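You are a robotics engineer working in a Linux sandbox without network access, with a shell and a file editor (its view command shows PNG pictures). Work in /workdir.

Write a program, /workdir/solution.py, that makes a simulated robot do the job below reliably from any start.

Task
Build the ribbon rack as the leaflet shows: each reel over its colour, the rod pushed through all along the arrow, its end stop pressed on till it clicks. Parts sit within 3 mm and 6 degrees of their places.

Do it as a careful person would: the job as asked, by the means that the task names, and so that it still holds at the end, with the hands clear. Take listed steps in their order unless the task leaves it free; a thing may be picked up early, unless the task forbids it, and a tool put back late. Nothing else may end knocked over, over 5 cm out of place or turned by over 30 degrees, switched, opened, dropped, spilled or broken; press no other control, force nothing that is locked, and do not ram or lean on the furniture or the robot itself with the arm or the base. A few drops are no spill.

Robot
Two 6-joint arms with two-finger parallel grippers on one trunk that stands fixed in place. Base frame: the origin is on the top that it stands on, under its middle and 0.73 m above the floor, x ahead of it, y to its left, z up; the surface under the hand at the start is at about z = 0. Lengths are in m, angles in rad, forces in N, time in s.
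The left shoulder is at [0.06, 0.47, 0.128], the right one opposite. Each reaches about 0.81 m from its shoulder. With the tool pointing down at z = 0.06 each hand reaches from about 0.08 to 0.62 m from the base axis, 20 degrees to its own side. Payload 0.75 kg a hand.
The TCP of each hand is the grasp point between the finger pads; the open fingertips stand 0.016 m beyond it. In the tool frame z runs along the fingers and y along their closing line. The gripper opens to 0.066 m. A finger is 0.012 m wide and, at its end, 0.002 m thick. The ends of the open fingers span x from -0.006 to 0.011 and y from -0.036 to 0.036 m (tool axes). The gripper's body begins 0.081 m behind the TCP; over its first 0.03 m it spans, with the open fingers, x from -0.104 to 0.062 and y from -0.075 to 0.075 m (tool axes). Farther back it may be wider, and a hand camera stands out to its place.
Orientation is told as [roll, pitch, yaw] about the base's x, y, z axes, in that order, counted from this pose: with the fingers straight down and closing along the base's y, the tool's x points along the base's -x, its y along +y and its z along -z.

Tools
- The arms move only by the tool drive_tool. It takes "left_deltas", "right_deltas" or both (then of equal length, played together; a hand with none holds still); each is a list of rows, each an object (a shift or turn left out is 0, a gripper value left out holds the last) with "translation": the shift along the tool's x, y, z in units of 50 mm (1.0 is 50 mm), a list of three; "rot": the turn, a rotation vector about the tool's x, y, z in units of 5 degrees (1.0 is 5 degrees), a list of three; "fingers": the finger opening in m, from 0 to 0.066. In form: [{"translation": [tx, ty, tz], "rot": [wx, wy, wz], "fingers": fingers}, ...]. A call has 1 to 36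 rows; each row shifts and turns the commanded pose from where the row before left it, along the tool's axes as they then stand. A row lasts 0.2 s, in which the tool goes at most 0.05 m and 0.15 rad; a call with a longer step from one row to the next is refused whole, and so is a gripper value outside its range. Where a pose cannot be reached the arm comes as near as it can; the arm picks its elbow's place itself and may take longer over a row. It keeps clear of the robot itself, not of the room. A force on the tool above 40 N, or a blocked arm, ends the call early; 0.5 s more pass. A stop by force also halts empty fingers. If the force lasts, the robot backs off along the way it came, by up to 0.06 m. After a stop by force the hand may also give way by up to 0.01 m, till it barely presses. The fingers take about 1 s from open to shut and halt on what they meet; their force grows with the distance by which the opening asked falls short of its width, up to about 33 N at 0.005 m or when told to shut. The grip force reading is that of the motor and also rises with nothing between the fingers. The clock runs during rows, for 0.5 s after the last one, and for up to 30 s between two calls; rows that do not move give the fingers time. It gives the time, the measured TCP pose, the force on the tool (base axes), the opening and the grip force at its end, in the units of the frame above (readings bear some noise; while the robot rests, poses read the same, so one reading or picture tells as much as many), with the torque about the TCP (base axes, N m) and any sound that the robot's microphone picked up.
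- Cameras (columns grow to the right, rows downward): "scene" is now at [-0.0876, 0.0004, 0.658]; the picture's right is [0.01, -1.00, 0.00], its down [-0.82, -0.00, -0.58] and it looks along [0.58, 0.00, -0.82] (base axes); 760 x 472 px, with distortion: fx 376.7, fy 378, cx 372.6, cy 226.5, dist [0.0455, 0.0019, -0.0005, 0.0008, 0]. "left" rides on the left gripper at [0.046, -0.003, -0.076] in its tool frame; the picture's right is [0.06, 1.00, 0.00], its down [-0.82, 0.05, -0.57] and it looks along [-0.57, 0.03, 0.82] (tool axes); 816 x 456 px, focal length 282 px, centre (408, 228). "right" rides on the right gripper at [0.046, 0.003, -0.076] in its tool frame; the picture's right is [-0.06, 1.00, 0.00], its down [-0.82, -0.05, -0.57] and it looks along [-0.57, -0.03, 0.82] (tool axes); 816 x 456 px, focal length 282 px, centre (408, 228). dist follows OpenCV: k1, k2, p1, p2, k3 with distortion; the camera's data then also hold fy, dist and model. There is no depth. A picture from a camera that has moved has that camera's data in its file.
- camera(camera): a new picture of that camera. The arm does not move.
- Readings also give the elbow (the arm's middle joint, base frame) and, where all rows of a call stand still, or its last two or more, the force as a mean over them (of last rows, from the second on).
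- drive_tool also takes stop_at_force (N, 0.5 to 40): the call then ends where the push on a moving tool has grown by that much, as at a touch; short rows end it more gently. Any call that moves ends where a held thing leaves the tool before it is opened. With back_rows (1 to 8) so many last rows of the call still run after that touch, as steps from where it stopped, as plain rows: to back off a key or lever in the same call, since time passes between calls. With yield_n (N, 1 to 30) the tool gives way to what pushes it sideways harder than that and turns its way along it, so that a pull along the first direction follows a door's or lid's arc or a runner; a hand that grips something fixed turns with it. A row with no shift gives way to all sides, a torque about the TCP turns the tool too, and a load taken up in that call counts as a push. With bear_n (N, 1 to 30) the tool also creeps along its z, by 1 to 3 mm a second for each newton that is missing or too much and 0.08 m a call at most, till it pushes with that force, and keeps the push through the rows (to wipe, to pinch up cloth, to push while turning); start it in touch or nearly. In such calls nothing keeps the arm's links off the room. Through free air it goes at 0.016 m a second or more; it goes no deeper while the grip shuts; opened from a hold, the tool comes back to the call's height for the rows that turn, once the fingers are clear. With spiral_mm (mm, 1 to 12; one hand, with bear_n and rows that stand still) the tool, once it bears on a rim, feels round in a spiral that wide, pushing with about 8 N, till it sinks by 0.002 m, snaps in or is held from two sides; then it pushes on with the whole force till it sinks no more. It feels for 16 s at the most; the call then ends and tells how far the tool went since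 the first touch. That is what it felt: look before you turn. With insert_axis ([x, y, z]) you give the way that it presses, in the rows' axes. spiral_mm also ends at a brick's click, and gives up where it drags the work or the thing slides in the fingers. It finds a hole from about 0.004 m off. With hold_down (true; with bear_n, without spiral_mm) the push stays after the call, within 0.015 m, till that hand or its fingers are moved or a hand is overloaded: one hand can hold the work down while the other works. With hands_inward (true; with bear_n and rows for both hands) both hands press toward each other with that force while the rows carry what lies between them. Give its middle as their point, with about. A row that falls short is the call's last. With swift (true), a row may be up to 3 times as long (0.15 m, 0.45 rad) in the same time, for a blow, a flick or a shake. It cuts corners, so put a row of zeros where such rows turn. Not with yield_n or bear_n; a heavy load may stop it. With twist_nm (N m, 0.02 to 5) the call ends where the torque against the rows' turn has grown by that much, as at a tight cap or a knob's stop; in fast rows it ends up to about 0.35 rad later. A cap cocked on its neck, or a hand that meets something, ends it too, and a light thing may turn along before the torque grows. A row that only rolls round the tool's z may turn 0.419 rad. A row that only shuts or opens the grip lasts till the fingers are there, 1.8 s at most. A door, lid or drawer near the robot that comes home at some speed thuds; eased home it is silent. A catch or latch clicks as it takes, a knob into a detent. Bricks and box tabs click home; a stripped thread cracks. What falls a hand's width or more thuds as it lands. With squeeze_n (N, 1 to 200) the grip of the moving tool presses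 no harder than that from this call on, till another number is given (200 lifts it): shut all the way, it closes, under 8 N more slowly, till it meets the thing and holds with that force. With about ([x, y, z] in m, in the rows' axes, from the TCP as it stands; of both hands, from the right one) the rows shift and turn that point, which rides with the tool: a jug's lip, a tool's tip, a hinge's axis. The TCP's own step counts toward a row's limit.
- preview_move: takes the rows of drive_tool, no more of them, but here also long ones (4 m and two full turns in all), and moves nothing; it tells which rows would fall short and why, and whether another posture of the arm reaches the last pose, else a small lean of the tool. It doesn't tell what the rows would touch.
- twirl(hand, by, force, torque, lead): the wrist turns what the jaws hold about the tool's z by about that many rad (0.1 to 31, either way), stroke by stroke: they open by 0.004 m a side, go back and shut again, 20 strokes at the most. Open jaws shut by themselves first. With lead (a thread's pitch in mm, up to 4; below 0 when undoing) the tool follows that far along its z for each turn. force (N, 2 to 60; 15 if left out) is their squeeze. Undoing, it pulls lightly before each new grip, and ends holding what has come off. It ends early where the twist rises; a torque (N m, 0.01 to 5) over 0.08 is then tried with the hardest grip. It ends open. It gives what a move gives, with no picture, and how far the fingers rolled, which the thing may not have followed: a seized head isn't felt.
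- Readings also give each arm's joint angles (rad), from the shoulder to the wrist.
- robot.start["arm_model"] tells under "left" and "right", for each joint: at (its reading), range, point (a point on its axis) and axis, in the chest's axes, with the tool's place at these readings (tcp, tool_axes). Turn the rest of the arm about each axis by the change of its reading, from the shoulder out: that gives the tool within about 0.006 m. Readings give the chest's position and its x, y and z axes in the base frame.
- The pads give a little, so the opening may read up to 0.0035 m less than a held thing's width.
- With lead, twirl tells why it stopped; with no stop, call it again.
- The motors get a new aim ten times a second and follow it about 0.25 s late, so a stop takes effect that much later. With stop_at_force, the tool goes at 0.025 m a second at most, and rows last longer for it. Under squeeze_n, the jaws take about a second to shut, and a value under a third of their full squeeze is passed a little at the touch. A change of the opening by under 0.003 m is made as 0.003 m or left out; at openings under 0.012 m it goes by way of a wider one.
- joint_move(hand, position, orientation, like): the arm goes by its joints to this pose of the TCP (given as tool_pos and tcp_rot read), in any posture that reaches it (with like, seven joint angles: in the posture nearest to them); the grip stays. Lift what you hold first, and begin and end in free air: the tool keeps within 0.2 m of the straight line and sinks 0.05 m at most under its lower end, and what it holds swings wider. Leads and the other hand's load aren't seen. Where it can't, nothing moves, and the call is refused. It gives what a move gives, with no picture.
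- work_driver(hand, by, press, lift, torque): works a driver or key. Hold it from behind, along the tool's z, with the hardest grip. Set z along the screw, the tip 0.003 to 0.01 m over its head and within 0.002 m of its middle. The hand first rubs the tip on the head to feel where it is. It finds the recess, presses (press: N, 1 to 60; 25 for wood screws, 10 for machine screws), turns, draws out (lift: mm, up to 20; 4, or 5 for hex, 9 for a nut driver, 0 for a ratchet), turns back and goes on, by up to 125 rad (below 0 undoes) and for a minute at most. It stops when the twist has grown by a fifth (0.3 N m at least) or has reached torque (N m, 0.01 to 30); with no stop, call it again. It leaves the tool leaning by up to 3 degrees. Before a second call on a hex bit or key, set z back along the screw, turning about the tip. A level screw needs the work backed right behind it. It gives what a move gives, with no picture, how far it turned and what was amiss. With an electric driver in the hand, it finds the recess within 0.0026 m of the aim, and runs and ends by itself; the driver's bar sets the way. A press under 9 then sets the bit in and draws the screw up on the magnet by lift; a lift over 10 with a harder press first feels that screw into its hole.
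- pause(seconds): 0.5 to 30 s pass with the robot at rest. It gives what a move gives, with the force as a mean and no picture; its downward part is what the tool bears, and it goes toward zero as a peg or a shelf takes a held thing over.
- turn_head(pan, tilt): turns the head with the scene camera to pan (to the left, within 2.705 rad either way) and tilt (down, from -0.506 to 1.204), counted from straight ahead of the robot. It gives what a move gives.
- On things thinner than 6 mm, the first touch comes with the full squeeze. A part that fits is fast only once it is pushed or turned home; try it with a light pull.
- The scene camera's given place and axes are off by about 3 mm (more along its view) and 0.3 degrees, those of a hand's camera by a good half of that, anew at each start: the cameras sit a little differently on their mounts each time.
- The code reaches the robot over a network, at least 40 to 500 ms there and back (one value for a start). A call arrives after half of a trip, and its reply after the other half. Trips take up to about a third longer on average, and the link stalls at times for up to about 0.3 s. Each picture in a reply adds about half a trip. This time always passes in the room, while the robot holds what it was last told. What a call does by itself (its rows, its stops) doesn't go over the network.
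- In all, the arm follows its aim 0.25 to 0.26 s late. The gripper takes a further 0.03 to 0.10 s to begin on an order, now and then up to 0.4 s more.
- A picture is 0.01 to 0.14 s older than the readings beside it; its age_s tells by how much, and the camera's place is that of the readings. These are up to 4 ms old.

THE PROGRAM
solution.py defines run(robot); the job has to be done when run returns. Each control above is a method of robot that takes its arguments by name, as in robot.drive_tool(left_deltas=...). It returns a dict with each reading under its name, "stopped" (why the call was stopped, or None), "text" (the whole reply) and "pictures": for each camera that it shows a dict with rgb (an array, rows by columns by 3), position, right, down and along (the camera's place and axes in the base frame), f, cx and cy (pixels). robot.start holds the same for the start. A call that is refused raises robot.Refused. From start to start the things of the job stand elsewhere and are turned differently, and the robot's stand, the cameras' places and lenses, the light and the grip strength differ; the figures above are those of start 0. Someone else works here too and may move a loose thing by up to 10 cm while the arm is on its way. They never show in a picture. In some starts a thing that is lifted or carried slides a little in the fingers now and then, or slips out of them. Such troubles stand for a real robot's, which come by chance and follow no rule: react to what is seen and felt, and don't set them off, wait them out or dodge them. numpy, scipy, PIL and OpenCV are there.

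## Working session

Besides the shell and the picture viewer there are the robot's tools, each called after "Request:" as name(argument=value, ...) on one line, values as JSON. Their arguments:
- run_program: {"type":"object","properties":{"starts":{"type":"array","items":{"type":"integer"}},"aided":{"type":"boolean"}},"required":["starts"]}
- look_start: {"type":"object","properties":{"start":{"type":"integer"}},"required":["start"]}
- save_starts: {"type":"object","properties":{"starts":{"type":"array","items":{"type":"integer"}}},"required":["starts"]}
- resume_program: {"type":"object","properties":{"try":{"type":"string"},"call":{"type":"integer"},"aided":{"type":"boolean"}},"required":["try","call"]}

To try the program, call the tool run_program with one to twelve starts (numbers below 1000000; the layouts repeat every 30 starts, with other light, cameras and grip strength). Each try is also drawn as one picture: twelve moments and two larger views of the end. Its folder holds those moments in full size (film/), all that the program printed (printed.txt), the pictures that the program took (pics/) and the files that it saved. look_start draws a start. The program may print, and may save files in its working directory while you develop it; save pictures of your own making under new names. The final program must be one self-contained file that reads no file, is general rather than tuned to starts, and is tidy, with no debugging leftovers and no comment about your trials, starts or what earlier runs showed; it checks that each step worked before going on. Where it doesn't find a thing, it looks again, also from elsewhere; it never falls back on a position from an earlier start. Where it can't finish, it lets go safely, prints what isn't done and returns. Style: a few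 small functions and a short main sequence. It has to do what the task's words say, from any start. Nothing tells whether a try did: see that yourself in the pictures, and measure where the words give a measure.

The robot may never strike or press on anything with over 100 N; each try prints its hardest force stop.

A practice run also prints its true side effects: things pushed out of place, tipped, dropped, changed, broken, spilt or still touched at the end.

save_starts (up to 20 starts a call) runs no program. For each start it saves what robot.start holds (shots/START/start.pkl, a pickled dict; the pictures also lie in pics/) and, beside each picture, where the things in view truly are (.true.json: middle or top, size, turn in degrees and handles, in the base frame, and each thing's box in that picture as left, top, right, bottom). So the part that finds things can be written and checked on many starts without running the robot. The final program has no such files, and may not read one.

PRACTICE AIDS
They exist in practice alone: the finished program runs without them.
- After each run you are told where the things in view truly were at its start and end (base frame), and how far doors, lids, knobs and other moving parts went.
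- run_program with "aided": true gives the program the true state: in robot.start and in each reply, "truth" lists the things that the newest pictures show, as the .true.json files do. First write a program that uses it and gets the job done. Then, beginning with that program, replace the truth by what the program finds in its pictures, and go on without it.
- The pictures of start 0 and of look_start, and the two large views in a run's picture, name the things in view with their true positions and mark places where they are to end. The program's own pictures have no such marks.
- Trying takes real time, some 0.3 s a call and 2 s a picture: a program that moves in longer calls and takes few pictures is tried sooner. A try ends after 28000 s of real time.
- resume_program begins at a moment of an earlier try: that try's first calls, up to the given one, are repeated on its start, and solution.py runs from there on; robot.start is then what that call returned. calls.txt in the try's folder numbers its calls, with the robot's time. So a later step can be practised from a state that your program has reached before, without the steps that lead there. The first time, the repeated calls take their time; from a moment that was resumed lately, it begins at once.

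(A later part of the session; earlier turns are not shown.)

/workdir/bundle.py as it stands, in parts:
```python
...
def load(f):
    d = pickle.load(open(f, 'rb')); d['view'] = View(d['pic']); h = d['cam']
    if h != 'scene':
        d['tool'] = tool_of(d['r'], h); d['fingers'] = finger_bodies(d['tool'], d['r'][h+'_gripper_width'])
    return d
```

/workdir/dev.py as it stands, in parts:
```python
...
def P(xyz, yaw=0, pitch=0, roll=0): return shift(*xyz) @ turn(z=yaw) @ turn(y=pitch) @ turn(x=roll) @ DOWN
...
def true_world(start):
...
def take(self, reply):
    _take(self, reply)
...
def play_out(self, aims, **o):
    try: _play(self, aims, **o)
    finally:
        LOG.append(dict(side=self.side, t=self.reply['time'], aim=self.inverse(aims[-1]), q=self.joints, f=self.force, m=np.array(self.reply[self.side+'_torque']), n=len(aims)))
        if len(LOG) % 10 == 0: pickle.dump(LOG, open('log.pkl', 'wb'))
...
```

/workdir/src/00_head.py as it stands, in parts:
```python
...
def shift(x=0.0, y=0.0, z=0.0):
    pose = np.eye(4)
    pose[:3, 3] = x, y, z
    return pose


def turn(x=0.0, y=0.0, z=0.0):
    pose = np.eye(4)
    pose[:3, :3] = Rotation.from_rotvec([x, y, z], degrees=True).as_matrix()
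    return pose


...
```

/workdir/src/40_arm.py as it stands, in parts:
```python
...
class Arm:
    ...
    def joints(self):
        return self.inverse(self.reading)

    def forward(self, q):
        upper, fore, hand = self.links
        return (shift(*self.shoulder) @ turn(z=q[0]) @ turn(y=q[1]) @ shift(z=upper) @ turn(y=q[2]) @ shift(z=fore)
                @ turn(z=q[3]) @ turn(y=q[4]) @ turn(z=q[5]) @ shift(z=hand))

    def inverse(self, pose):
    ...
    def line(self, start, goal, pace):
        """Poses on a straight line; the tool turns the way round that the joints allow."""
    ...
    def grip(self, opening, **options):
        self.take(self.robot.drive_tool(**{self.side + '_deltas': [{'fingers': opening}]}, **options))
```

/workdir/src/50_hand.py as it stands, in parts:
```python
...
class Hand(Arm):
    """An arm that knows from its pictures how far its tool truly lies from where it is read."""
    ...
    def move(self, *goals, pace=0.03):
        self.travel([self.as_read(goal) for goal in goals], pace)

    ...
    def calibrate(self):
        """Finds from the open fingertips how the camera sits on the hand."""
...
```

View /workdir/v/a.png

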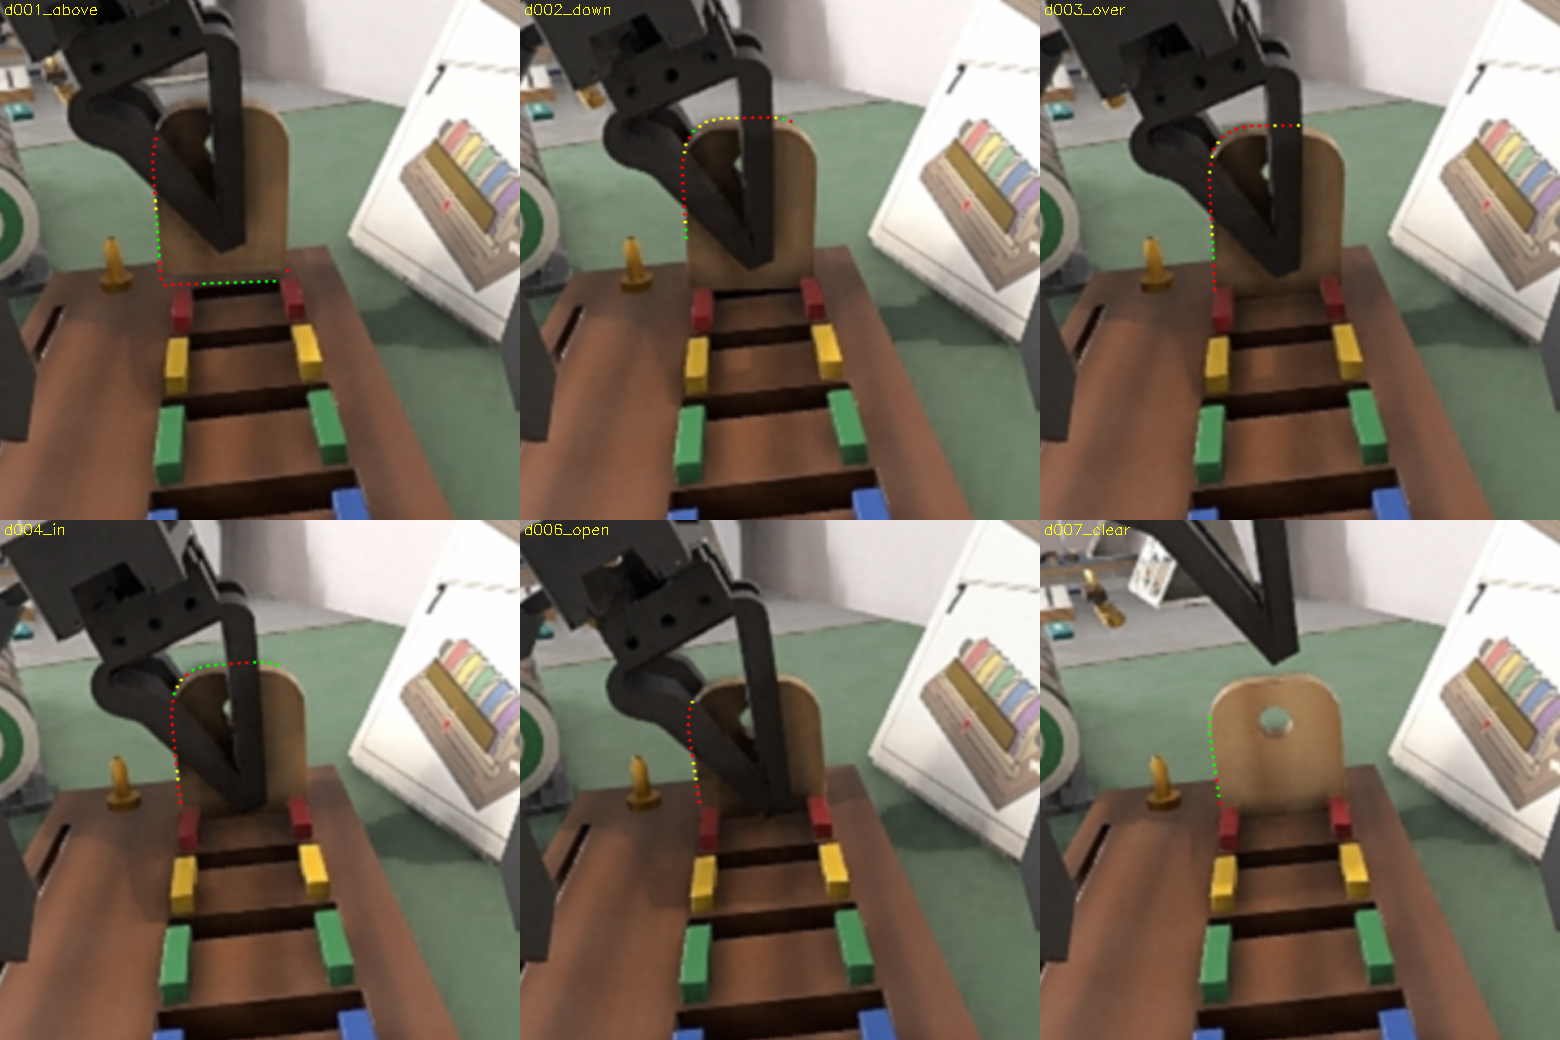

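```bash
cd /workdir; cat > t13.py <<'E'
from dev import *
class Rb: pass
rb=Rb(); rb.start=pickle.load(open('shots/25/start.pkl','rb'))
lg=pickle.load(open(sys.argv[1],'rb'))
A={s:Arm(rb,s) for s in ('left','right')}
X=[];Y=[]
for e in lg:
    a=A[e['side']]; q=e['q']; T=a.forward(q); J=[]
    for u in np.eye(6):
        T2=a.forward(q+u*.01); J.append(np.r_[T2[:3,3]-T[:3,3], Rotation.from_matrix(T2[:3,:3]@T[:3,:3].T).as_rotvec()]/np.radians(.01))
    tau=np.array(J)@np.r_[e['f'],e['m']]; X.append(q-e['aim']); Y.append(tau)
    print(e['side'][0], e['n'], (q-e['aim']).round(2), tau.round(2))
X=np.array(X);Y=np.array(Y)
for j in range(6):
    k=np.polyfit(X[:,j],Y[:,j],1); print(j,'Nm/deg',k,'res',np.std(Y[:,j]-np.polyval(k,X[:,j])))
E
python t13.py runs/014_start25/log.pkl
```

```text
r 19 [-0.09  0.05  1.26 -0.3  -0.13  0.27] [ 0.42 -0.34  2.13 -0.27  1.41 -0.05]
l 22 [ 0.24  0.04  0.92 -0.36  0.26  0.07] [ 0.32  0.41  2.2  -0.41  1.39 -0.04]
l 2 [-0.22  0.05 -0.04 -0.04  0.55 -0.62] [ 0.05 -1.1  -1.19  0.14  0.06 -0.05]
l 5 [-0.31  0.03 -0.02 -0.23  0.33  0.07] [-0.13 -1.36 -1.46  0.09 -0.09 -0.08]
l 1 [ 0.28  0.11  0.19 -0.18  0.01  0.13] [ 0.28 -0.82  0.27  0.09  0.45  0.  ]
l 1 [ 0.59  0.11  0.19 -0.69  0.01  0.82] [ 0.19 -0.74  0.6   0.02  0.52  0.03]
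l 1 [ 0.39  0.18  0.2  -0.31  0.27  0.19] [ 0.61 -0.7   0.25  0.15  0.7  -0.05]
l 5 [-0.09  1.22  0.8   0.05 -0.06  0.04] [-0.08  2.06  1.66 -0.22 -0.13  0.08]
l 3 [-0.52  0.97  0.89  0.38  0.12 -0.41] [-0.3   1.76  1.79 -0.37 -0.08  0.05]
l 17 [-0.24 -0.09  0.58 -0.17 -0.03 -0.15] [ 0.35 -1.46 -0.97  0.14 -0.04 -0.05]
l 4 [-0.07  1.52  0.45 -0.53  0.67  0.34] [ 0.21  2.13  2.58 -0.33  1.32 -0.05]
l 1 [-0.11  0.47  0.71 -0.21  0.19  0.07] [ 0.28  0.08  1.77 -0.16  1.51  0.  ]
l 2 [ 0.15  2.18  0.07 -0.16  0.21 -0.06] [-1.22  0.1  -3.86  0.04 -3.08  0.02]
l 1 [ 0.14  1.99  0.48 -0.19 -0.16 -0.  ] [-0.65  0.47 -3.75  0.08 -3.06 -0.01]
l 5 [-0.14  0.22  0.27  0.08  0.15  0.17] [-0.65 -3.2  -2.13  0.09 -0.28 -0.03]
l 4 [ 0.19 -0.16  1.39 -0.36 -0.04 -0.25] [ 0.58 -1.04  4.16 -0.29  3.67 -0.07]
l 4 [-0.41  2.04 -0.2  -0.18  1.14  0.41] [-1.23 -1.02 -2.72 -0.16 -1.53 -0.01]
l 2 [-0.36  1.67  0.1  -0.15  0.65  0.02] [-1.43 -1.14 -2.99 -0.19 -1.55 -0.05]
l 5 [-0.13  2.1   0.92  0.07 -0.28  0.01] [ 0.29  3.19  1.6  -0.06 -0.08  0.02]
l 2 [-0.13  0.23  1.19  0.26 -0.45 -0.07] [ 0.02  0.84  3.85 -0.11  2.75  0.03]
0 Nm/deg [ 0.886 -0.068] res 0.5486914193196063
1 Nm/deg [ 0.861 -0.738] res 1.2875064561719314
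2 Nm/deg [ 4.083 -1.925] res 1.4742608726703628
3 Nm/deg [-0.004 -0.087] res 0.1817256687932128
4 Nm/deg [-1.303  0.415] res 1.5570949537601753
5 Nm/deg [ 0.012 -0.016] res 0.0413269304280885
```

```bash
cd /workdir; cat > solution.py <<'E'
import sys; sys.path.insert(0,'/workdir')
from dev import *
def run(robot):
    L = Arm(robot, 'left'); L.take(robot.joint_move(hand='left', position=[.3, .2, .2], orientation=[0, 0, 0])); L.aim = P([.3, .2, .2])
    L.take(robot.joint_move(hand='right', position=[.3, -.3, .2], orientation=[0, 0, 0]))
    g = P([.39, .02, .14], -10, -22); L.play_out(L.line(L.aim, g, .03))
    rng = np.random.default_rng(0); play = np.array([.3, .7, .7, .5, .5, .5])
    def seq(amps): return np.array(amps)[:, None]*play
    modes = {'none': seq([0]), 'wait': seq([0]*8), 'fast': seq([2,-2,1.6,-1.6,1.2,-1.2,.8,-.8,.4,-.4,0]), 'slow': seq(np.repeat([1.4,-1.2,1,-.8,.6,-.4,0],2)),
             'fast3': seq([3,-3,2.5,-2.5,2,-2,1.5,-1.5,1,-1,0]), 'side': seq([1.5,1.5,1.5,1,.5,0])}
    for name, m in modes.items():
        E = []; E2=[]
        for k in range(10):
            goal = shift(*rng.normal(size=3)*.004) @ g @ turn(*rng.normal(size=3)*.7); q = L.inverse(goal)
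            L.play_out(L.line(L.aim, goal, .01) + [L.forward(q+d) for d in m])
            E.append(np.r_[L.joints-q, (L.reading[:3,3]-goal[:3,3])*1000])
            L.take(robot.pause(seconds=2)); E2.append(np.r_[L.joints-q, (L.reading[:3,3]-goal[:3,3])*1000])
        print(name, 'mean', np.mean(E, 0).round(2), 'sd', np.std(E, 0).round(2)); print('   +2s', np.mean(E2, 0).round(2), 'sd', np.std(E2, 0).round(2))
    q0 = L.inverse(L.aim)
    for j in range(6):
        out = []
        for d in list(np.arange(1, 11)*.15)+list(1.5-np.arange(1, 16)*.15):
            q = q0.copy(); q[j] += d; L.play_out([L.forward(q)]); out.append(L.joints[j]-q0[j])
        print('J', j, np.round(out, 2)); L.play_out([L.forward(q0)])
E
```

```text
(no output)
```

Request:
run_program(starts=[25], aided=true)

```text
start 25: the program crashed; ended at 103 s after 44 calls; force stops 0; side effects: none; picture: runs/015_start25/film.png
truly, at the start (base frame, m): rack base middle [0.383, -0.038, 0.021], turned -105.0 degrees; divider middle [0.207, 0.35, 0.037], turned -118.0 degrees; divider middle [0.186, 0.311, 0.037], turned -118.0 degrees; divider middle [0.166, 0.272, 0.037], turned -118.0 degrees; divider middle [0.145, 0.233, 0.037], turned -118.0 degrees; divider middle [0.124, 0.195, 0.037], turned -118.0 degrees; divider middle [0.104, 0.156, 0.037], turned -118.0 degrees; red ribbon reel middle [0.33, 0.229, 0.034], turned 2.0 degrees; yellow ribbon reel middle [0.325, 0.394, 0.034], turned 2.0 degrees; green ribbon reel middle [0.332, 0.174, 0.034], turned 2.0 degrees; blue ribbon reel middle [0.328, 0.284, 0.034], turned 2.0 degrees; purple ribbon reel middle [0.327, 0.339, 0.034], turned 2.0 degrees; reel rod middle [0.258, -0.401, 0.025], turned -1.0 degrees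; guide bar middle [0.458, -0.476, 0.005], turned 26.0 degrees; brass inch scale middle [0.231, -0.007, 0.019], turned -64.0 degrees; black end stop middle [0.309, -0.4, 0.016], turned 179.0 degrees
truly, at the end (base frame, m): rack base middle [0.383, -0.038, 0.021], turned -105.0 degrees; divider middle [0.207, 0.35, 0.037], turned -118.0 degrees; divider middle [0.186, 0.311, 0.037], turned -118.0 degrees; divider middle [0.166, 0.272, 0.037], turned -118.0 degrees; divider middle [0.145, 0.233, 0.037], turned -118.0 degrees; divider middle [0.124, 0.195, 0.037], turned -118.0 degrees; divider middle [0.104, 0.156, 0.037], turned -118.0 degrees; red ribbon reel middle [0.33, 0.229, 0.034], turned 2.0 degrees; yellow ribbon reel middle [0.325, 0.394, 0.034], turned 2.0 degrees; green ribbon reel middle [0.332, 0.174, 0.034], turned 2.0 degrees; blue ribbon reel middle [0.328, 0.284, 0.034], turned 2.0 degrees; purple ribbon reel middle [0.327, 0.339, 0.034], turned 2.0 degrees; reel rod middle [0.258, -0.401, 0.025], turned -1.0 degrees; guide bar middle [0.458, -0.476, 0.005], turned 26.0 degrees; brass inch scale middle [0.231, -0.007, 0.019], turned -64.0 degrees; black end stop middle [0.309, -0.4, 0.016], turned 179.0 degrees
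none mean [  0.06   1.12   0.52  -0.18  -0.01  -0.08  -0.97   1.69 -14.06] sd [0.13 0.76 0.38 0.25 0.2  0.23 0.99 0.96 5.55]
   +2s [  0.06   1.11   0.5   -0.17   0.01  -0.07  -0.99   1.69 -13.88] sd [0.11 0.69 0.31 0.23 0.21 0.25 0.88 0.76 5.36]
wait mean [  0.04   1.03   0.55  -0.11   0.08  -0.01  -1.05   1.98 -13.31] sd [0.12 0.83 0.56 0.21 0.33 0.26 0.96 1.1  5.24]
   +2s [  0.03   1.01   0.56  -0.09   0.03  -0.04  -1.01   1.86 -13.11] sd [0.1  0.8  0.53 0.17 0.35 0.2  0.81 0.96 5.04]
Traceback (most recent call last):
  File "solution.py", line 15, in run
    L.play_out(L.line(L.aim, goal, .01) + [L.forward(q+d) for d in m])
    ~~~~~~~~~~^^^^^^^^^^^^^^^^^^^^^^^^^^^^^^^^^^^^^^^^^^^^^^^^^^^^^^^^
  File "/workdir/dev.py", line 56, in play_out
    try: _play(self, aims, **o)
         ~~~~~^^^^^^^^^^^^^^^^^
  File "/workdir/src/40_arm.py", line 67, in play_out
    self.take(self.robot.drive_tool(**{self.side + '_deltas': self.rows(part)}, **options))
              ~~~~~~~~~~~~~~~~~~~~~^^^^^^^^^^^^^^^^^^^^^^^^^^^^^^^^^^^^^^^^^^^^^^^^^^^^^^^
Refused: row 3 steps farther than a row can; nothing moved
```

```bash
cd /workdir; d=$(ls -d runs/* | tail -1); cat $d/printed.txt
```

```text
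none mean [  0.06   1.12   0.52  -0.18  -0.01  -0.08  -0.97   1.69 -14.06] sd [0.13 0.76 0.38 0.25 0.2  0.23 0.99 0.96 5.55]
   +2s [  0.06   1.11   0.5   -0.17   0.01  -0.07  -0.99   1.69 -13.88] sd [0.11 0.69 0.31 0.23 0.21 0.25 0.88 0.76 5.36]
wait mean [  0.04   1.03   0.55  -0.11   0.08  -0.01  -1.05   1.98 -13.31] sd [0.12 0.83 0.56 0.21 0.33 0.26 0.96 1.1  5.24]
   +2s [  0.03   1.01   0.56  -0.09   0.03  -0.04  -1.01   1.86 -13.11] sd [0.1  0.8  0.53 0.17 0.35 0.2  0.81 0.96 5.04]
Traceback (most recent call last):
  File "solution.py", line 15, in run
    L.play_out(L.line(L.aim, goal, .01) + [L.forward(q+d) for d in m])
    ~~~~~~~~~~^^^^^^^^^^^^^^^^^^^^^^^^^^^^^^^^^^^^^^^^^^^^^^^^^^^^^^^^
  File "/workdir/dev.py", line 56, in play_out
    try: _play(self, aims, **o)
         ~~~~~^^^^^^^^^^^^^^^^^
  File "/workdir/src/40_arm.py", line 67, in play_out
    self.take(self.robot.drive_tool(**{self.side + '_deltas': self.rows(part)}, **options))
              ~~~~~~~~~~~~~~~~~~~~~^^^^^^^^^^^^^^^^^^^^^^^^^^^^^^^^^^^^^^^^^^^^^^^^^^^^^^^
Refused: row 3 steps farther than a row can; nothing moved
```

```bash
cd /workdir; python - <<'E'
s=open('solution.py').read()
s=s.replace("play = np.array([.3, .7, .7, .5, .5, .5])","play = np.array([.2, .9, -.6, .4, .4, .4])")
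s=s.replace("'none': seq([0]), 'wait': seq([0]*8), ","")
open('solution.py','w').write(s)
E
```

```text
(no output)
```

Request:
run_program(starts=[25], aided=true)

```text
start 25: the program ran to its end; ended at 408 s after 239 calls; force stops 0; side effects: none; picture: runs/016_start25/film.png
truly, at the start (base frame, m): rack base middle [0.383, -0.038, 0.021], turned -105.0 degrees; divider middle [0.207, 0.35, 0.037], turned -118.0 degrees; divider middle [0.186, 0.311, 0.037], turned -118.0 degrees; divider middle [0.166, 0.272, 0.037], turned -118.0 degrees; divider middle [0.145, 0.233, 0.037], turned -118.0 degrees; divider middle [0.124, 0.195, 0.037], turned -118.0 degrees; divider middle [0.104, 0.156, 0.037], turned -118.0 degrees; red ribbon reel middle [0.33, 0.229, 0.034], turned 2.0 degrees; yellow ribbon reel middle [0.325, 0.394, 0.034], turned 2.0 degrees; green ribbon reel middle [0.332, 0.174, 0.034], turned 2.0 degrees; blue ribbon reel middle [0.328, 0.284, 0.034], turned 2.0 degrees; purple ribbon reel middle [0.327, 0.339, 0.034], turned 2.0 degrees; reel rod middle [0.258, -0.401, 0.025], turned -1.0 degrees; guide bar middle [0.458, -0.476, 0.005], turned 26.0 degrees; brass inch scale middle [0.231, -0.007, 0.019], turned -64.0 degrees; black end stop middle [0.309, -0.4, 0.016], turned 179.0 degrees
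truly, at the end (base frame, m): rack base middle [0.383, -0.038, 0.021], turned -105.0 degrees; divider middle [0.207, 0.35, 0.037], turned -118.0 degrees; divider middle [0.186, 0.311, 0.037], turned -118.0 degrees; divider middle [0.166, 0.272, 0.037], turned -118.0 degrees; divider middle [0.145, 0.233, 0.037], turned -118.0 degrees; divider middle [0.124, 0.195, 0.037], turned -118.0 degrees; divider middle [0.104, 0.156, 0.037], turned -118.0 degrees; red ribbon reel middle [0.33, 0.229, 0.034], turned 2.0 degrees; yellow ribbon reel middle [0.325, 0.394, 0.034], turned 2.0 degrees; green ribbon reel middle [0.332, 0.174, 0.034], turned 2.0 degrees; blue ribbon reel middle [0.328, 0.284, 0.034], turned 2.0 degrees; purple ribbon reel middle [0.327, 0.339, 0.034], turned 2.0 degrees; reel rod middle [0.258, -0.401, 0.025], turned -1.0 degrees; guide bar middle [0.458, -0.476, 0.005], turned 26.0 degrees; brass inch scale middle [0.231, -0.007, 0.019], turned -64.0 degrees; black end stop middle [0.309, -0.4, 0.016], turned 179.0 degrees
fast mean [  0.02   1.34   0.51  -0.21  -0.01  -0.09  -1.42   1.38 -16.26] sd [0.05 0.1  0.15 0.09 0.16 0.14 0.34 0.75 1.35]
   +2s [  0.01   1.31   0.5   -0.21   0.    -0.1   -1.46   1.32 -15.84] sd [0.04 0.12 0.1  0.08 0.18 0.12 0.31 0.66 1.22]
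slow mean [  0.11   1.21   0.45  -0.39   0.07   0.15  -1.13   1.61 -14.86] sd [0.1  0.23 0.24 0.13 0.13 0.15 0.8  0.67 1.48]
   +2s [  0.11   1.19   0.45  -0.38   0.06   0.15  -1.07   1.58 -14.6 ] sd [0.1  0.22 0.23 0.16 0.13 0.16 0.71 0.62 1.38]
fast3 mean [  0.1    1.1    0.56  -0.42  -0.04   0.11  -1.4    1.62 -14.4 ] sd [0.03 0.2  0.31 0.14 0.18 0.12 0.57 0.67 1.57]
   +2s [  0.1    1.07   0.56  -0.4   -0.04   0.09  -1.32   1.65 -14.08] sd [0.04 0.21 0.31 0.15 0.19 0.11 0.52 0.67 1.4 ]
side mean [  0.25   1.79   0.09  -0.2    0.3    0.39   0.83   2.35 -18.2 ] sd [0.05 0.22 0.22 0.1  0.22 0.2  0.42 0.66 1.86]
   +2s [  0.22   1.73   0.13  -0.2    0.27   0.36   0.54   2.21 -17.9 ] sd [0.06 0.18 0.18 0.1  0.23 0.18 0.48 0.62 1.73]
J 0 [ 0.23  0.24  0.41  0.5   0.77  0.9   1.06  1.23  1.36  1.54  1.55  1.59  1.28  1.16  0.96  0.98  0.84  0.68  0.47  0.29  0.07  0.05 -0.13 -0.33 -0.5 ]
J 1 [1.27 1.29 1.29 1.23 1.28 1.31 1.29 1.39 1.4  1.49 1.48 1.5  1.51 1.46 1.58 1.54 1.56 1.56 1.5  1.49 1.41 1.43 1.46 1.36 1.34]
J 2 [ 0.02 -0.    0.12  0.14  0.7   0.9   0.86  1.07  1.45  1.44  1.45  1.42  1.35  1.57  1.49  1.18  0.88  0.68  0.67  0.49  0.28  0.28  0.37  0.09 -0.14]
J 3 [-0.41 -0.06 -0.06 -0.06 -0.05 -0.08  0.52  0.59  0.59  0.59  0.59  0.58  0.58  0.41  0.44  0.44  0.2   0.1   0.07 -0.07 -0.25 -0.39 -0.39 -1.1  -1.09]
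J 4 [-0.09  0.13  0.13  0.16  0.45  0.6   0.99  1.09  1.09  1.34  1.6   1.63  1.38  1.17  1.32  0.84  0.84  0.84  0.25  0.14  0.16  0.19 -0.32 -0.52 -0.43]
J 5 [ 0.37  0.37  0.82  0.82  0.82  0.98  1.04  1.54  1.52  1.52  1.52  1.52  1.52  1.52  1.25  1.25  1.25  1.25  1.09  1.2   0.49  0.37  0.41 -0.44 -0.44]
```

```bash
cd /workdir; cat > solution.py <<'E'
import sys; sys.path.insert(0,'/workdir')
from dev import *
def run(robot):
    W = true_world(robot.start); world = list(W.values())
    L = Hand(robot, 'left', world); L.take(robot.joint_move(hand='left', position=[.3, .2, .2], orientation=[0, 0, 0])); L.aim = P([.3, .2, .2])
    L.take(robot.joint_move(hand='right', position=[.3, -.3, .2], orientation=[0, 0, 0]))
    L.calibrate(); L.grip(0)
    def show(tag):
        q = L.joints; T = L.forward(q); J = []
        for u in np.eye(6):
            T2 = L.forward(q+u*.01); J.append(np.r_[T2[:3,3]-T[:3,3]]/np.radians(.01))
        print(tag, (L.inverse(L.aim)-q).round(2), 'F', L.force, 'M', L.reply['left_torque'], 'p', (T[:3,3]*1000).round(1)); return np.array(J)
    for g in (P([.27, .1, .05], 0, -20, -15), P([.45, .3, .05], 0, 0, 0)):
        L.move(shift(z=.1) @ g); L.play_out(L.line(L.aim, g, .02)); print(show('start').round(3))
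        for k in range(16):
            L.play_out([shift(z=-.003*j) @ L.aim for j in (1, 2)]); show(k)
            if L.force[2] > 24: break
        q0 = L.inverse(L.aim)
        for j, ds in ((0, (.5, 1, 1.5, 0, -.5, -1, -1.5, 0)), (3, (1, 2, 0, -1, -2, 0)), (5, (1, 2, 0))):
            for d in ds:
                q = q0.copy(); q[j] += d; L.play_out([L.forward(q)]); show('j%d %.1f' % (j, d))
        for k in range(6):
            L.play_out([shift(z=.004*j) @ L.aim for j in (1, 2)]); show('up')
        L.play_out(L.line(L.aim, shift(z=.1) @ g, .02))
E
```

```text
(no output)
```

Request:
run_program(starts=[25])

```text
start 25: the program crashed; ended at 0 s after 0 calls; force stops 0; side effects: none; picture: runs/017_start25/film.png
truly, at the start (base frame, m): rack base middle [0.383, -0.038, 0.021], turned -105.0 degrees; divider middle [0.207, 0.35, 0.037], turned -118.0 degrees; divider middle [0.186, 0.311, 0.037], turned -118.0 degrees; divider middle [0.166, 0.272, 0.037], turned -118.0 degrees; divider middle [0.145, 0.233, 0.037], turned -118.0 degrees; divider middle [0.124, 0.195, 0.037], turned -118.0 degrees; divider middle [0.104, 0.156, 0.037], turned -118.0 degrees; red ribbon reel middle [0.33, 0.229, 0.034], turned 2.0 degrees; yellow ribbon reel middle [0.325, 0.394, 0.034], turned 2.0 degrees; green ribbon reel middle [0.332, 0.174, 0.034], turned 2.0 degrees; blue ribbon reel middle [0.328, 0.284, 0.034], turned 2.0 degrees; purple ribbon reel middle [0.327, 0.339, 0.034], turned 2.0 degrees; reel rod middle [0.258, -0.401, 0.025], turned -1.0 degrees; guide bar middle [0.458, -0.476, 0.005], turned 26.0 degrees; brass inch scale middle [0.231, -0.007, 0.019], turned -64.0 degrees; black end stop middle [0.309, -0.4, 0.016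], turned 179.0 degrees
truly, at the end (base frame, m): rack base middle [0.383, -0.038, 0.021], turned -105.0 degrees; divider middle [0.207, 0.35, 0.037], turned -118.0 degrees; divider middle [0.186, 0.311, 0.037], turned -118.0 degrees; divider middle [0.166, 0.272, 0.037], turned -118.0 degrees; divider middle [0.145, 0.233, 0.037], turned -118.0 degrees; divider middle [0.124, 0.195, 0.037], turned -118.0 degrees; divider middle [0.104, 0.156, 0.037], turned -118.0 degrees; red ribbon reel middle [0.33, 0.229, 0.034], turned 2.0 degrees; yellow ribbon reel middle [0.325, 0.394, 0.034], turned 2.0 degrees; green ribbon reel middle [0.332, 0.174, 0.034], turned 2.0 degrees; blue ribbon reel middle [0.328, 0.284, 0.034], turned 2.0 degrees; purple ribbon reel middle [0.327, 0.339, 0.034], turned 2.0 degrees; reel rod middle [0.258, -0.401, 0.025], turned -1.0 degrees; guide bar middle [0.458, -0.476, 0.005], turned 26.0 degrees; brass inch scale middle [0.231, -0.007, 0.019], turned -64.0 degrees; black end stop middle [0.309, -0.4, 0.016], turned 179.0 degrees
Traceback (most recent call last):
  File "solution.py", line 4, in run
    W = true_world(robot.start); world = list(W.values())
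  File "/workdir/dev.py", line 37, in true_world
    T = things(start); W = {}
  File "/workdir/dev.py", line 8, in things
    for t in r['truth']: T.setdefault(t['name'], []).append(t)
             ~^^^^^^^^^
KeyError: 'truth'
```

Request:
run_program(starts=[25], aided=true)

```text
start 25: the program crashed; ended at 20 s after 13 calls; force stops 1, the hardest at 43 N; side effects: none; picture: runs/018_start25/film.png
truly, at the start (base frame, m): rack base middle [0.383, -0.038, 0.021], turned -105.0 degrees; divider middle [0.207, 0.35, 0.037], turned -118.0 degrees; divider middle [0.186, 0.311, 0.037], turned -118.0 degrees; divider middle [0.166, 0.272, 0.037], turned -118.0 degrees; divider middle [0.145, 0.233, 0.037], turned -118.0 degrees; divider middle [0.124, 0.195, 0.037], turned -118.0 degrees; divider middle [0.104, 0.156, 0.037], turned -118.0 degrees; red ribbon reel middle [0.33, 0.229, 0.034], turned 2.0 degrees; yellow ribbon reel middle [0.325, 0.394, 0.034], turned 2.0 degrees; green ribbon reel middle [0.332, 0.174, 0.034], turned 2.0 degrees; blue ribbon reel middle [0.328, 0.284, 0.034], turned 2.0 degrees; purple ribbon reel middle [0.327, 0.339, 0.034], turned 2.0 degrees; reel rod middle [0.258, -0.401, 0.025], turned -1.0 degrees; guide bar middle [0.458, -0.476, 0.005], turned 26.0 degrees; brass inch scale middle [0.231, -0.007, 0.019], turned -64.0 degrees; black end stop middle [0.309, -0.4, 0.016], turned 179.0 degrees
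truly, at the end (base frame, m): rack base middle [0.383, -0.038, 0.021], turned -105.0 degrees; divider middle [0.207, 0.35, 0.037], turned -118.0 degrees; divider middle [0.186, 0.311, 0.037], turned -118.0 degrees; divider middle [0.166, 0.272, 0.037], turned -118.0 degrees; divider middle [0.145, 0.233, 0.037], turned -118.0 degrees; divider middle [0.124, 0.195, 0.037], turned -118.0 degrees; divider middle [0.104, 0.156, 0.037], turned -118.0 degrees; red ribbon reel middle [0.33, 0.229, 0.034], turned 2.0 degrees; yellow ribbon reel middle [0.325, 0.394, 0.034], turned 2.0 degrees; green ribbon reel middle [0.332, 0.174, 0.034], turned 2.0 degrees; blue ribbon reel middle [0.328, 0.284, 0.034], turned 2.0 degrees; purple ribbon reel middle [0.327, 0.339, 0.034], turned 2.0 degrees; reel rod middle [0.258, -0.401, 0.025], turned -1.0 degrees; guide bar middle [0.458, -0.476, 0.005], turned 26.0 degrees; brass inch scale middle [0.231, -0.007, 0.019], turned -64.0 degrees; black end stop middle [0.309, -0.4, 0.016], turned 179.0 degrees
start [ 0.05 -0.17 -0.11 -0.21 -0.11  0.52] F [ 0.3 -0.3  3.4] M [0.19, 0.09, 0.11] p [269.6 101.1  48.1]
[[ 0.369  0.21   0.   ]
 [-0.033  0.073 -0.422]
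 [-0.15   0.332 -0.311]
 [ 0.1    0.019  0.031]
 [-0.018  0.19  -0.059]
 [ 0.     0.     0.   ]]
0 [-0.01 -0.05 -0.22 -0.17 -0.1   0.43] F [ 0.3 -0.9  3.5] M [0.19, 0.13, 0.1] p [269.7 101.8  42.4]
1 [ 0.07  0.01 -0.17 -0.07 -0.2   0.29] F [ 0.4 -1.1  4.1] M [0.16, 0.13, 0.11] p [269.2 101.4  37. ]
2 [ 0.04 -0.06 -0.04 -0.01 -0.24  0.19] F [ 0.2 -1.7  4.3] M [0.2, 0.12, 0.12] p [269.6 101.   31.1]
3 [ 0.06 -0.15  0.07 -0.24 -0.25  0.39] F [ 0.6 -1.5  4.8] M [0.18, 0.1, 0.14] p [270.  100.5  25.1]
4 [ 0.1   0.03 -0.01 -0.17 -0.36  0.34] F [-1.3  0.2  8.5] M [0.26, 0.13, 0.12] p [269.6 100.9  19.9]
5 [ 0.28  0.87  0.03 -0.27 -1.08  0.21] F [-6.9  8.2 23.2] M [0.49, 0.28, 0.15] p [269.4 100.9  19.7]
Traceback (most recent call last):
  File "solution.py", line 16, in run
    L.play_out([shift(z=-.003*j) @ L.aim for j in (1, 2)]); show(k)
    ~~~~~~~~~~^^^^^^^^^^^^^^^^^^^^^^^^^^^^^^^^^^^^^^^^^^^^
  File "/workdir/dev.py", line 56, in play_out
    try: _play(self, aims, **o)
         ~~~~~^^^^^^^^^^^^^^^^^
  File "/workdir/src/40_arm.py", line 71, in play_out
    raise Trouble(f"the {self.side} arm was stopped: {self.reply['stopped'] or 'out of reach'}")
dev.Trouble: the left arm was stopped: stopped in row 2 (left hand): the force on the tool passed its limit at 43 N (the readings are from after the stop); the commanded pose is now the measured one
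```

```bash
cd /workdir; d=$(ls -d runs/* | tail -1); head -52 $d/printed.txt
```

```text
start [ 0.05 -0.17 -0.11 -0.21 -0.11  0.52] F [ 0.3 -0.3  3.4] M [0.19, 0.09, 0.11] p [269.6 101.1  48.1]
[[ 0.369  0.21   0.   ]
 [-0.033  0.073 -0.422]
 [-0.15   0.332 -0.311]
 [ 0.1    0.019  0.031]
 [-0.018  0.19  -0.059]
 [ 0.     0.     0.   ]]
0 [-0.01 -0.05 -0.22 -0.17 -0.1   0.43] F [ 0.3 -0.9  3.5] M [0.19, 0.13, 0.1] p [269.7 101.8  42.4]
1 [ 0.07  0.01 -0.17 -0.07 -0.2   0.29] F [ 0.4 -1.1  4.1] M [0.16, 0.13, 0.11] p [269.2 101.4  37. ]
2 [ 0.04 -0.06 -0.04 -0.01 -0.24  0.19] F [ 0.2 -1.7  4.3] M [0.2, 0.12, 0.12] p [269.6 101.   31.1]
3 [ 0.06 -0.15  0.07 -0.24 -0.25  0.39] F [ 0.6 -1.5  4.8] M [0.18, 0.1, 0.14] p [270.  100.5  25.1]
4 [ 0.1   0.03 -0.01 -0.17 -0.36  0.34] F [-1.3  0.2  8.5] M [0.26, 0.13, 0.12] p [269.6 100.9  19.9]
5 [ 0.28  0.87  0.03 -0.27 -1.08  0.21] F [-6.9  8.2 23.2] M [0.49, 0.28, 0.15] p [269.4 100.9  19.7]
Traceback (most recent call last):
  File "solution.py", line 16, in run
    L.play_out([shift(z=-.003*j) @ L.aim for j in (1, 2)]); show(k)
    ~~~~~~~~~~^^^^^^^^^^^^^^^^^^^^^^^^^^^^^^^^^^^^^^^^^^^^
  File "/workdir/dev.py", line 56, in play_out
    try: _play(self, aims, **o)
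         ~~~~~^^^^^^^^^^^^^^^^^
  File "/workdir/src/40_arm.py", line 71, in play_out
    raise Trouble(f"the {self.side} arm was stopped: {self.reply['stopped'] or 'out of reach'}")
dev.Trouble: the left arm was stopped: stopped in row 2 (left hand): the force on the tool passed its limit at 43 N (the readings are from after the stop); the commanded pose is now the measured one
```

```bash
cd /workdir; python - <<'E'
s=open('solution.py').read()
s=s.replace("L.play_out([shift(z=-.003*j) @ L.aim for j in (1, 2)]); show(k)","L.play_out([shift(z=-.001*j) @ L.aim for j in (1, 2)]); show(k)").replace("> 24","> 22").replace("range(16)","range(22)").replace(", .05], 0",", .028], 0").replace("shift(z=.004*j)","shift(z=.002*j)")
s=s.replace("(.5, 1, 1.5, 0, -.5, -1, -1.5, 0)","(.4, .8, 0, -.4, -.8, 0)")
open('solution.py','w').write(s)
E
```

```text
(no output)
```

Request:
run_program(starts=[25], aided=true)

```text
start 25: the program ran to its end; ended at 89 s after 70 calls; force stops 0; side effects: none; picture: runs/019_start25/film.png
truly, at the start (base frame, m): rack base middle [0.383, -0.038, 0.021], turned -105.0 degrees; divider middle [0.207, 0.35, 0.037], turned -118.0 degrees; divider middle [0.186, 0.311, 0.037], turned -118.0 degrees; divider middle [0.166, 0.272, 0.037], turned -118.0 degrees; divider middle [0.145, 0.233, 0.037], turned -118.0 degrees; divider middle [0.124, 0.195, 0.037], turned -118.0 degrees; divider middle [0.104, 0.156, 0.037], turned -118.0 degrees; red ribbon reel middle [0.33, 0.229, 0.034], turned 2.0 degrees; yellow ribbon reel middle [0.325, 0.394, 0.034], turned 2.0 degrees; green ribbon reel middle [0.332, 0.174, 0.034], turned 2.0 degrees; blue ribbon reel middle [0.328, 0.284, 0.034], turned 2.0 degrees;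 purple ribbon reel middle [0.327, 0.339, 0.034], turned 2.0 degrees; reel rod middle [0.258, -0.401, 0.025], turned -1.0 degrees; guide bar middle [0.458, -0.476, 0.005], turned 26.0 degrees; brass inch scale middle [0.231, -0.007, 0.019], turned -64.0 degrees; black end stop middle [0.309, -0.4, 0.016], turned 179.0 degrees
truly, at the end (base frame, m): rack base middle [0.383, -0.038, 0.021], turned -105.0 degrees; divider middle [0.207, 0.35, 0.037], turned -118.0 degrees; divider middle [0.186, 0.311, 0.037], turned -118.0 degrees; divider middle [0.166, 0.272, 0.037], turned -118.0 degrees; divider middle [0.145, 0.233, 0.037], turned -118.0 degrees; divider middle [0.124, 0.195, 0.037], turned -118.0 degrees; divider middle [0.104, 0.156, 0.037], turned -118.0 degrees; red ribbon reel middle [0.33, 0.229, 0.034], turned 2.0 degrees; yellow ribbon reel middle [0.325, 0.394, 0.034], turned 2.0 degrees; green ribbon reel middle [0.332, 0.174, 0.034], turned 2.0 degrees; blue ribbon reel middle [0.328, 0.284, 0.034], turned 2.0 degrees; purple ribbon reel middle [0.327, 0.339, 0.034], turned 2.0 degrees; reel rod middle [0.258, -0.401, 0.025], turned -1.0 degrees; guide bar middle [0.458, -0.476, 0.005], turned 26.0 degrees; brass inch scale middle [0.231, -0.007, 0.019], turned -64.0 degrees; black end stop middle [0.309, -0.4, 0.016], turned 179.0 degrees
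 [-1.3  1.1 18.8] M [0.17, 0.39, -0.04] p [450.3 300.3  15.8]
8 [-0.04  0.45  0.56 -0.02 -1.27 -0.03] F [-2.6  1.1 20.3] M [0.13, 0.37, 0.01] p [450.2 300.3  15.8]
9 [-0.02  0.72  0.56 -0.07 -1.43  0.02] F [-2.9  1.9 22.8] M [0.17, 0.37, 0.0] p [450.2 300.3  15.8]
j0 0.4 [ 0.37  0.72  0.55 -0.07 -1.43  0.01] F [-6.7  1.7 21.7] M [0.24, 0.26, -0.07] p [450.2 300.4  15.8]
j0 0.8 [ 0.76  0.72  0.54 -0.07 -1.41 -0.01] F [-8.1  1.  23.7] M [0.21, 0.36, -0.12] p [450.2 300.5  15.7]
j0 0.0 [-0.08  0.75  0.51  0.05 -1.37 -0.11] F [-6.5  2.  22.4] M [0.18, 0.33, 0.01] p [450.2 300.4  15.8]
j0 -0.4 [-0.47  0.74  0.52  0.05 -1.37 -0.1 ] F [-8.9  4.4 22.1] M [0.03, 0.2, 0.07] p [450.2 300.3  15.8]
j0 -0.8 [-0.81  0.7   0.57 -0.07 -1.42  0.03] F [-4.6  4.2 24.1] M [0.18, 0.4, 0.02] p [450.2 300.2  15.7]
j0 0.0 [-0.01  0.77  0.45 -0.13 -1.27  0.06] F [-6.3  1.6 23.1] M [0.16, 0.22, -0.04] p [450.2 300.4  15.7]
j3 1.0 [ 0.17  0.84  0.35  0.45 -1.14  0.07] F [-5.4  0.3 22.8] M [0.09, 0.45, 0.05] p [450.1 300.3  15.8]
j3 2.0 [ 0.55  0.83  0.34  0.56 -1.13  0.14] F [-5.5 -0.3 20.6] M [0.05, 0.4, 0.1] p [450.  300.1  15.7]
j3 0.0 [ 0.11  0.83  0.38 -0.4  -1.16 -0.25] F [-6.8  2.  21.9] M [0.24, 0.32, -0.09] p [450.2 300.3  15.8]
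j3 -1.0 [-0.31  0.9   0.26 -0.43 -0.95 -0.27] F [-4.1  2.9 23.4] M [0.33, 0.35, -0.13] p [450.4 300.5  15.8]
j3 -2.0 [-0.62  0.88  0.3  -0.67 -1.01 -0.26] F [-4.2  3.4 21.3] M [0.32, 0.27, -0.16] p [450.5 300.6  15.9]
j3 0.0 [-0.06  0.89  0.27 -0.02 -0.98  0.35] F [-3.2  1.8 21.2] M [0.12, 0.39, 0.03] p [450.3 300.4  15.8]
j5 1.0 [-0.08  0.9   0.25  0.05 -0.95  0.61] F [-4.8  3.7 22.2] M [0.19, 0.35, 0.08] p [450.3 300.4  15.8]
j5 2.0 [-0.03  0.91  0.24 -0.1  -0.94  0.6 ] F [-8.1  4.1 21.2] M [0.1, 0.24, 0.08] p [450.3 300.4  15.8]
j5 0.0 [-0.07  0.9   0.26  0.04 -0.96 -0.27] F [-8.1  3.6 21.1] M [0.14, 0.28, -0.1] p [450.3 300.3  15.8]
up [-0.02  0.46  0.1  -0.08 -0.41 -0.03] F [-3.   2.1 15.7] M [-0.06, 0.0, -0.02] p [450.3 300.3  15.9]
up [-0.02  0.07 -0.1  -0.08  0.18 -0.03] F [-2.7  1.8  8.2] M [-0.11, -0.19, -0.07] p [450.3 300.3  16.1]
up [-0.   -0.26 -0.38 -0.14  0.34  0.07] F [-3.9  2.4  1.4] M [-0.06, -0.2, -0.02] p [448.6 301.1  16.4]
up [-0.   -0.66 -0.62 -0.06  0.38  0.02] F [-6.8  2.1 -1.1] M [-0.1, -0.2, 0.0] p [446.6 301.7  16.4]
up [-0.04 -1.08 -0.69 -0.04  0.13 -0.02] F [-3.8  1.9 -3.4] M [-0.12, -0.17, 0.0] p [444.8 302.7  17. ]
up [-0.01 -1.42 -0.54 -0.08  0.12  0.02] F [-2.9  0.5 -3.7] M [-0.11, -0.23, 0.0] p [445.1 302.5  19.1]
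```

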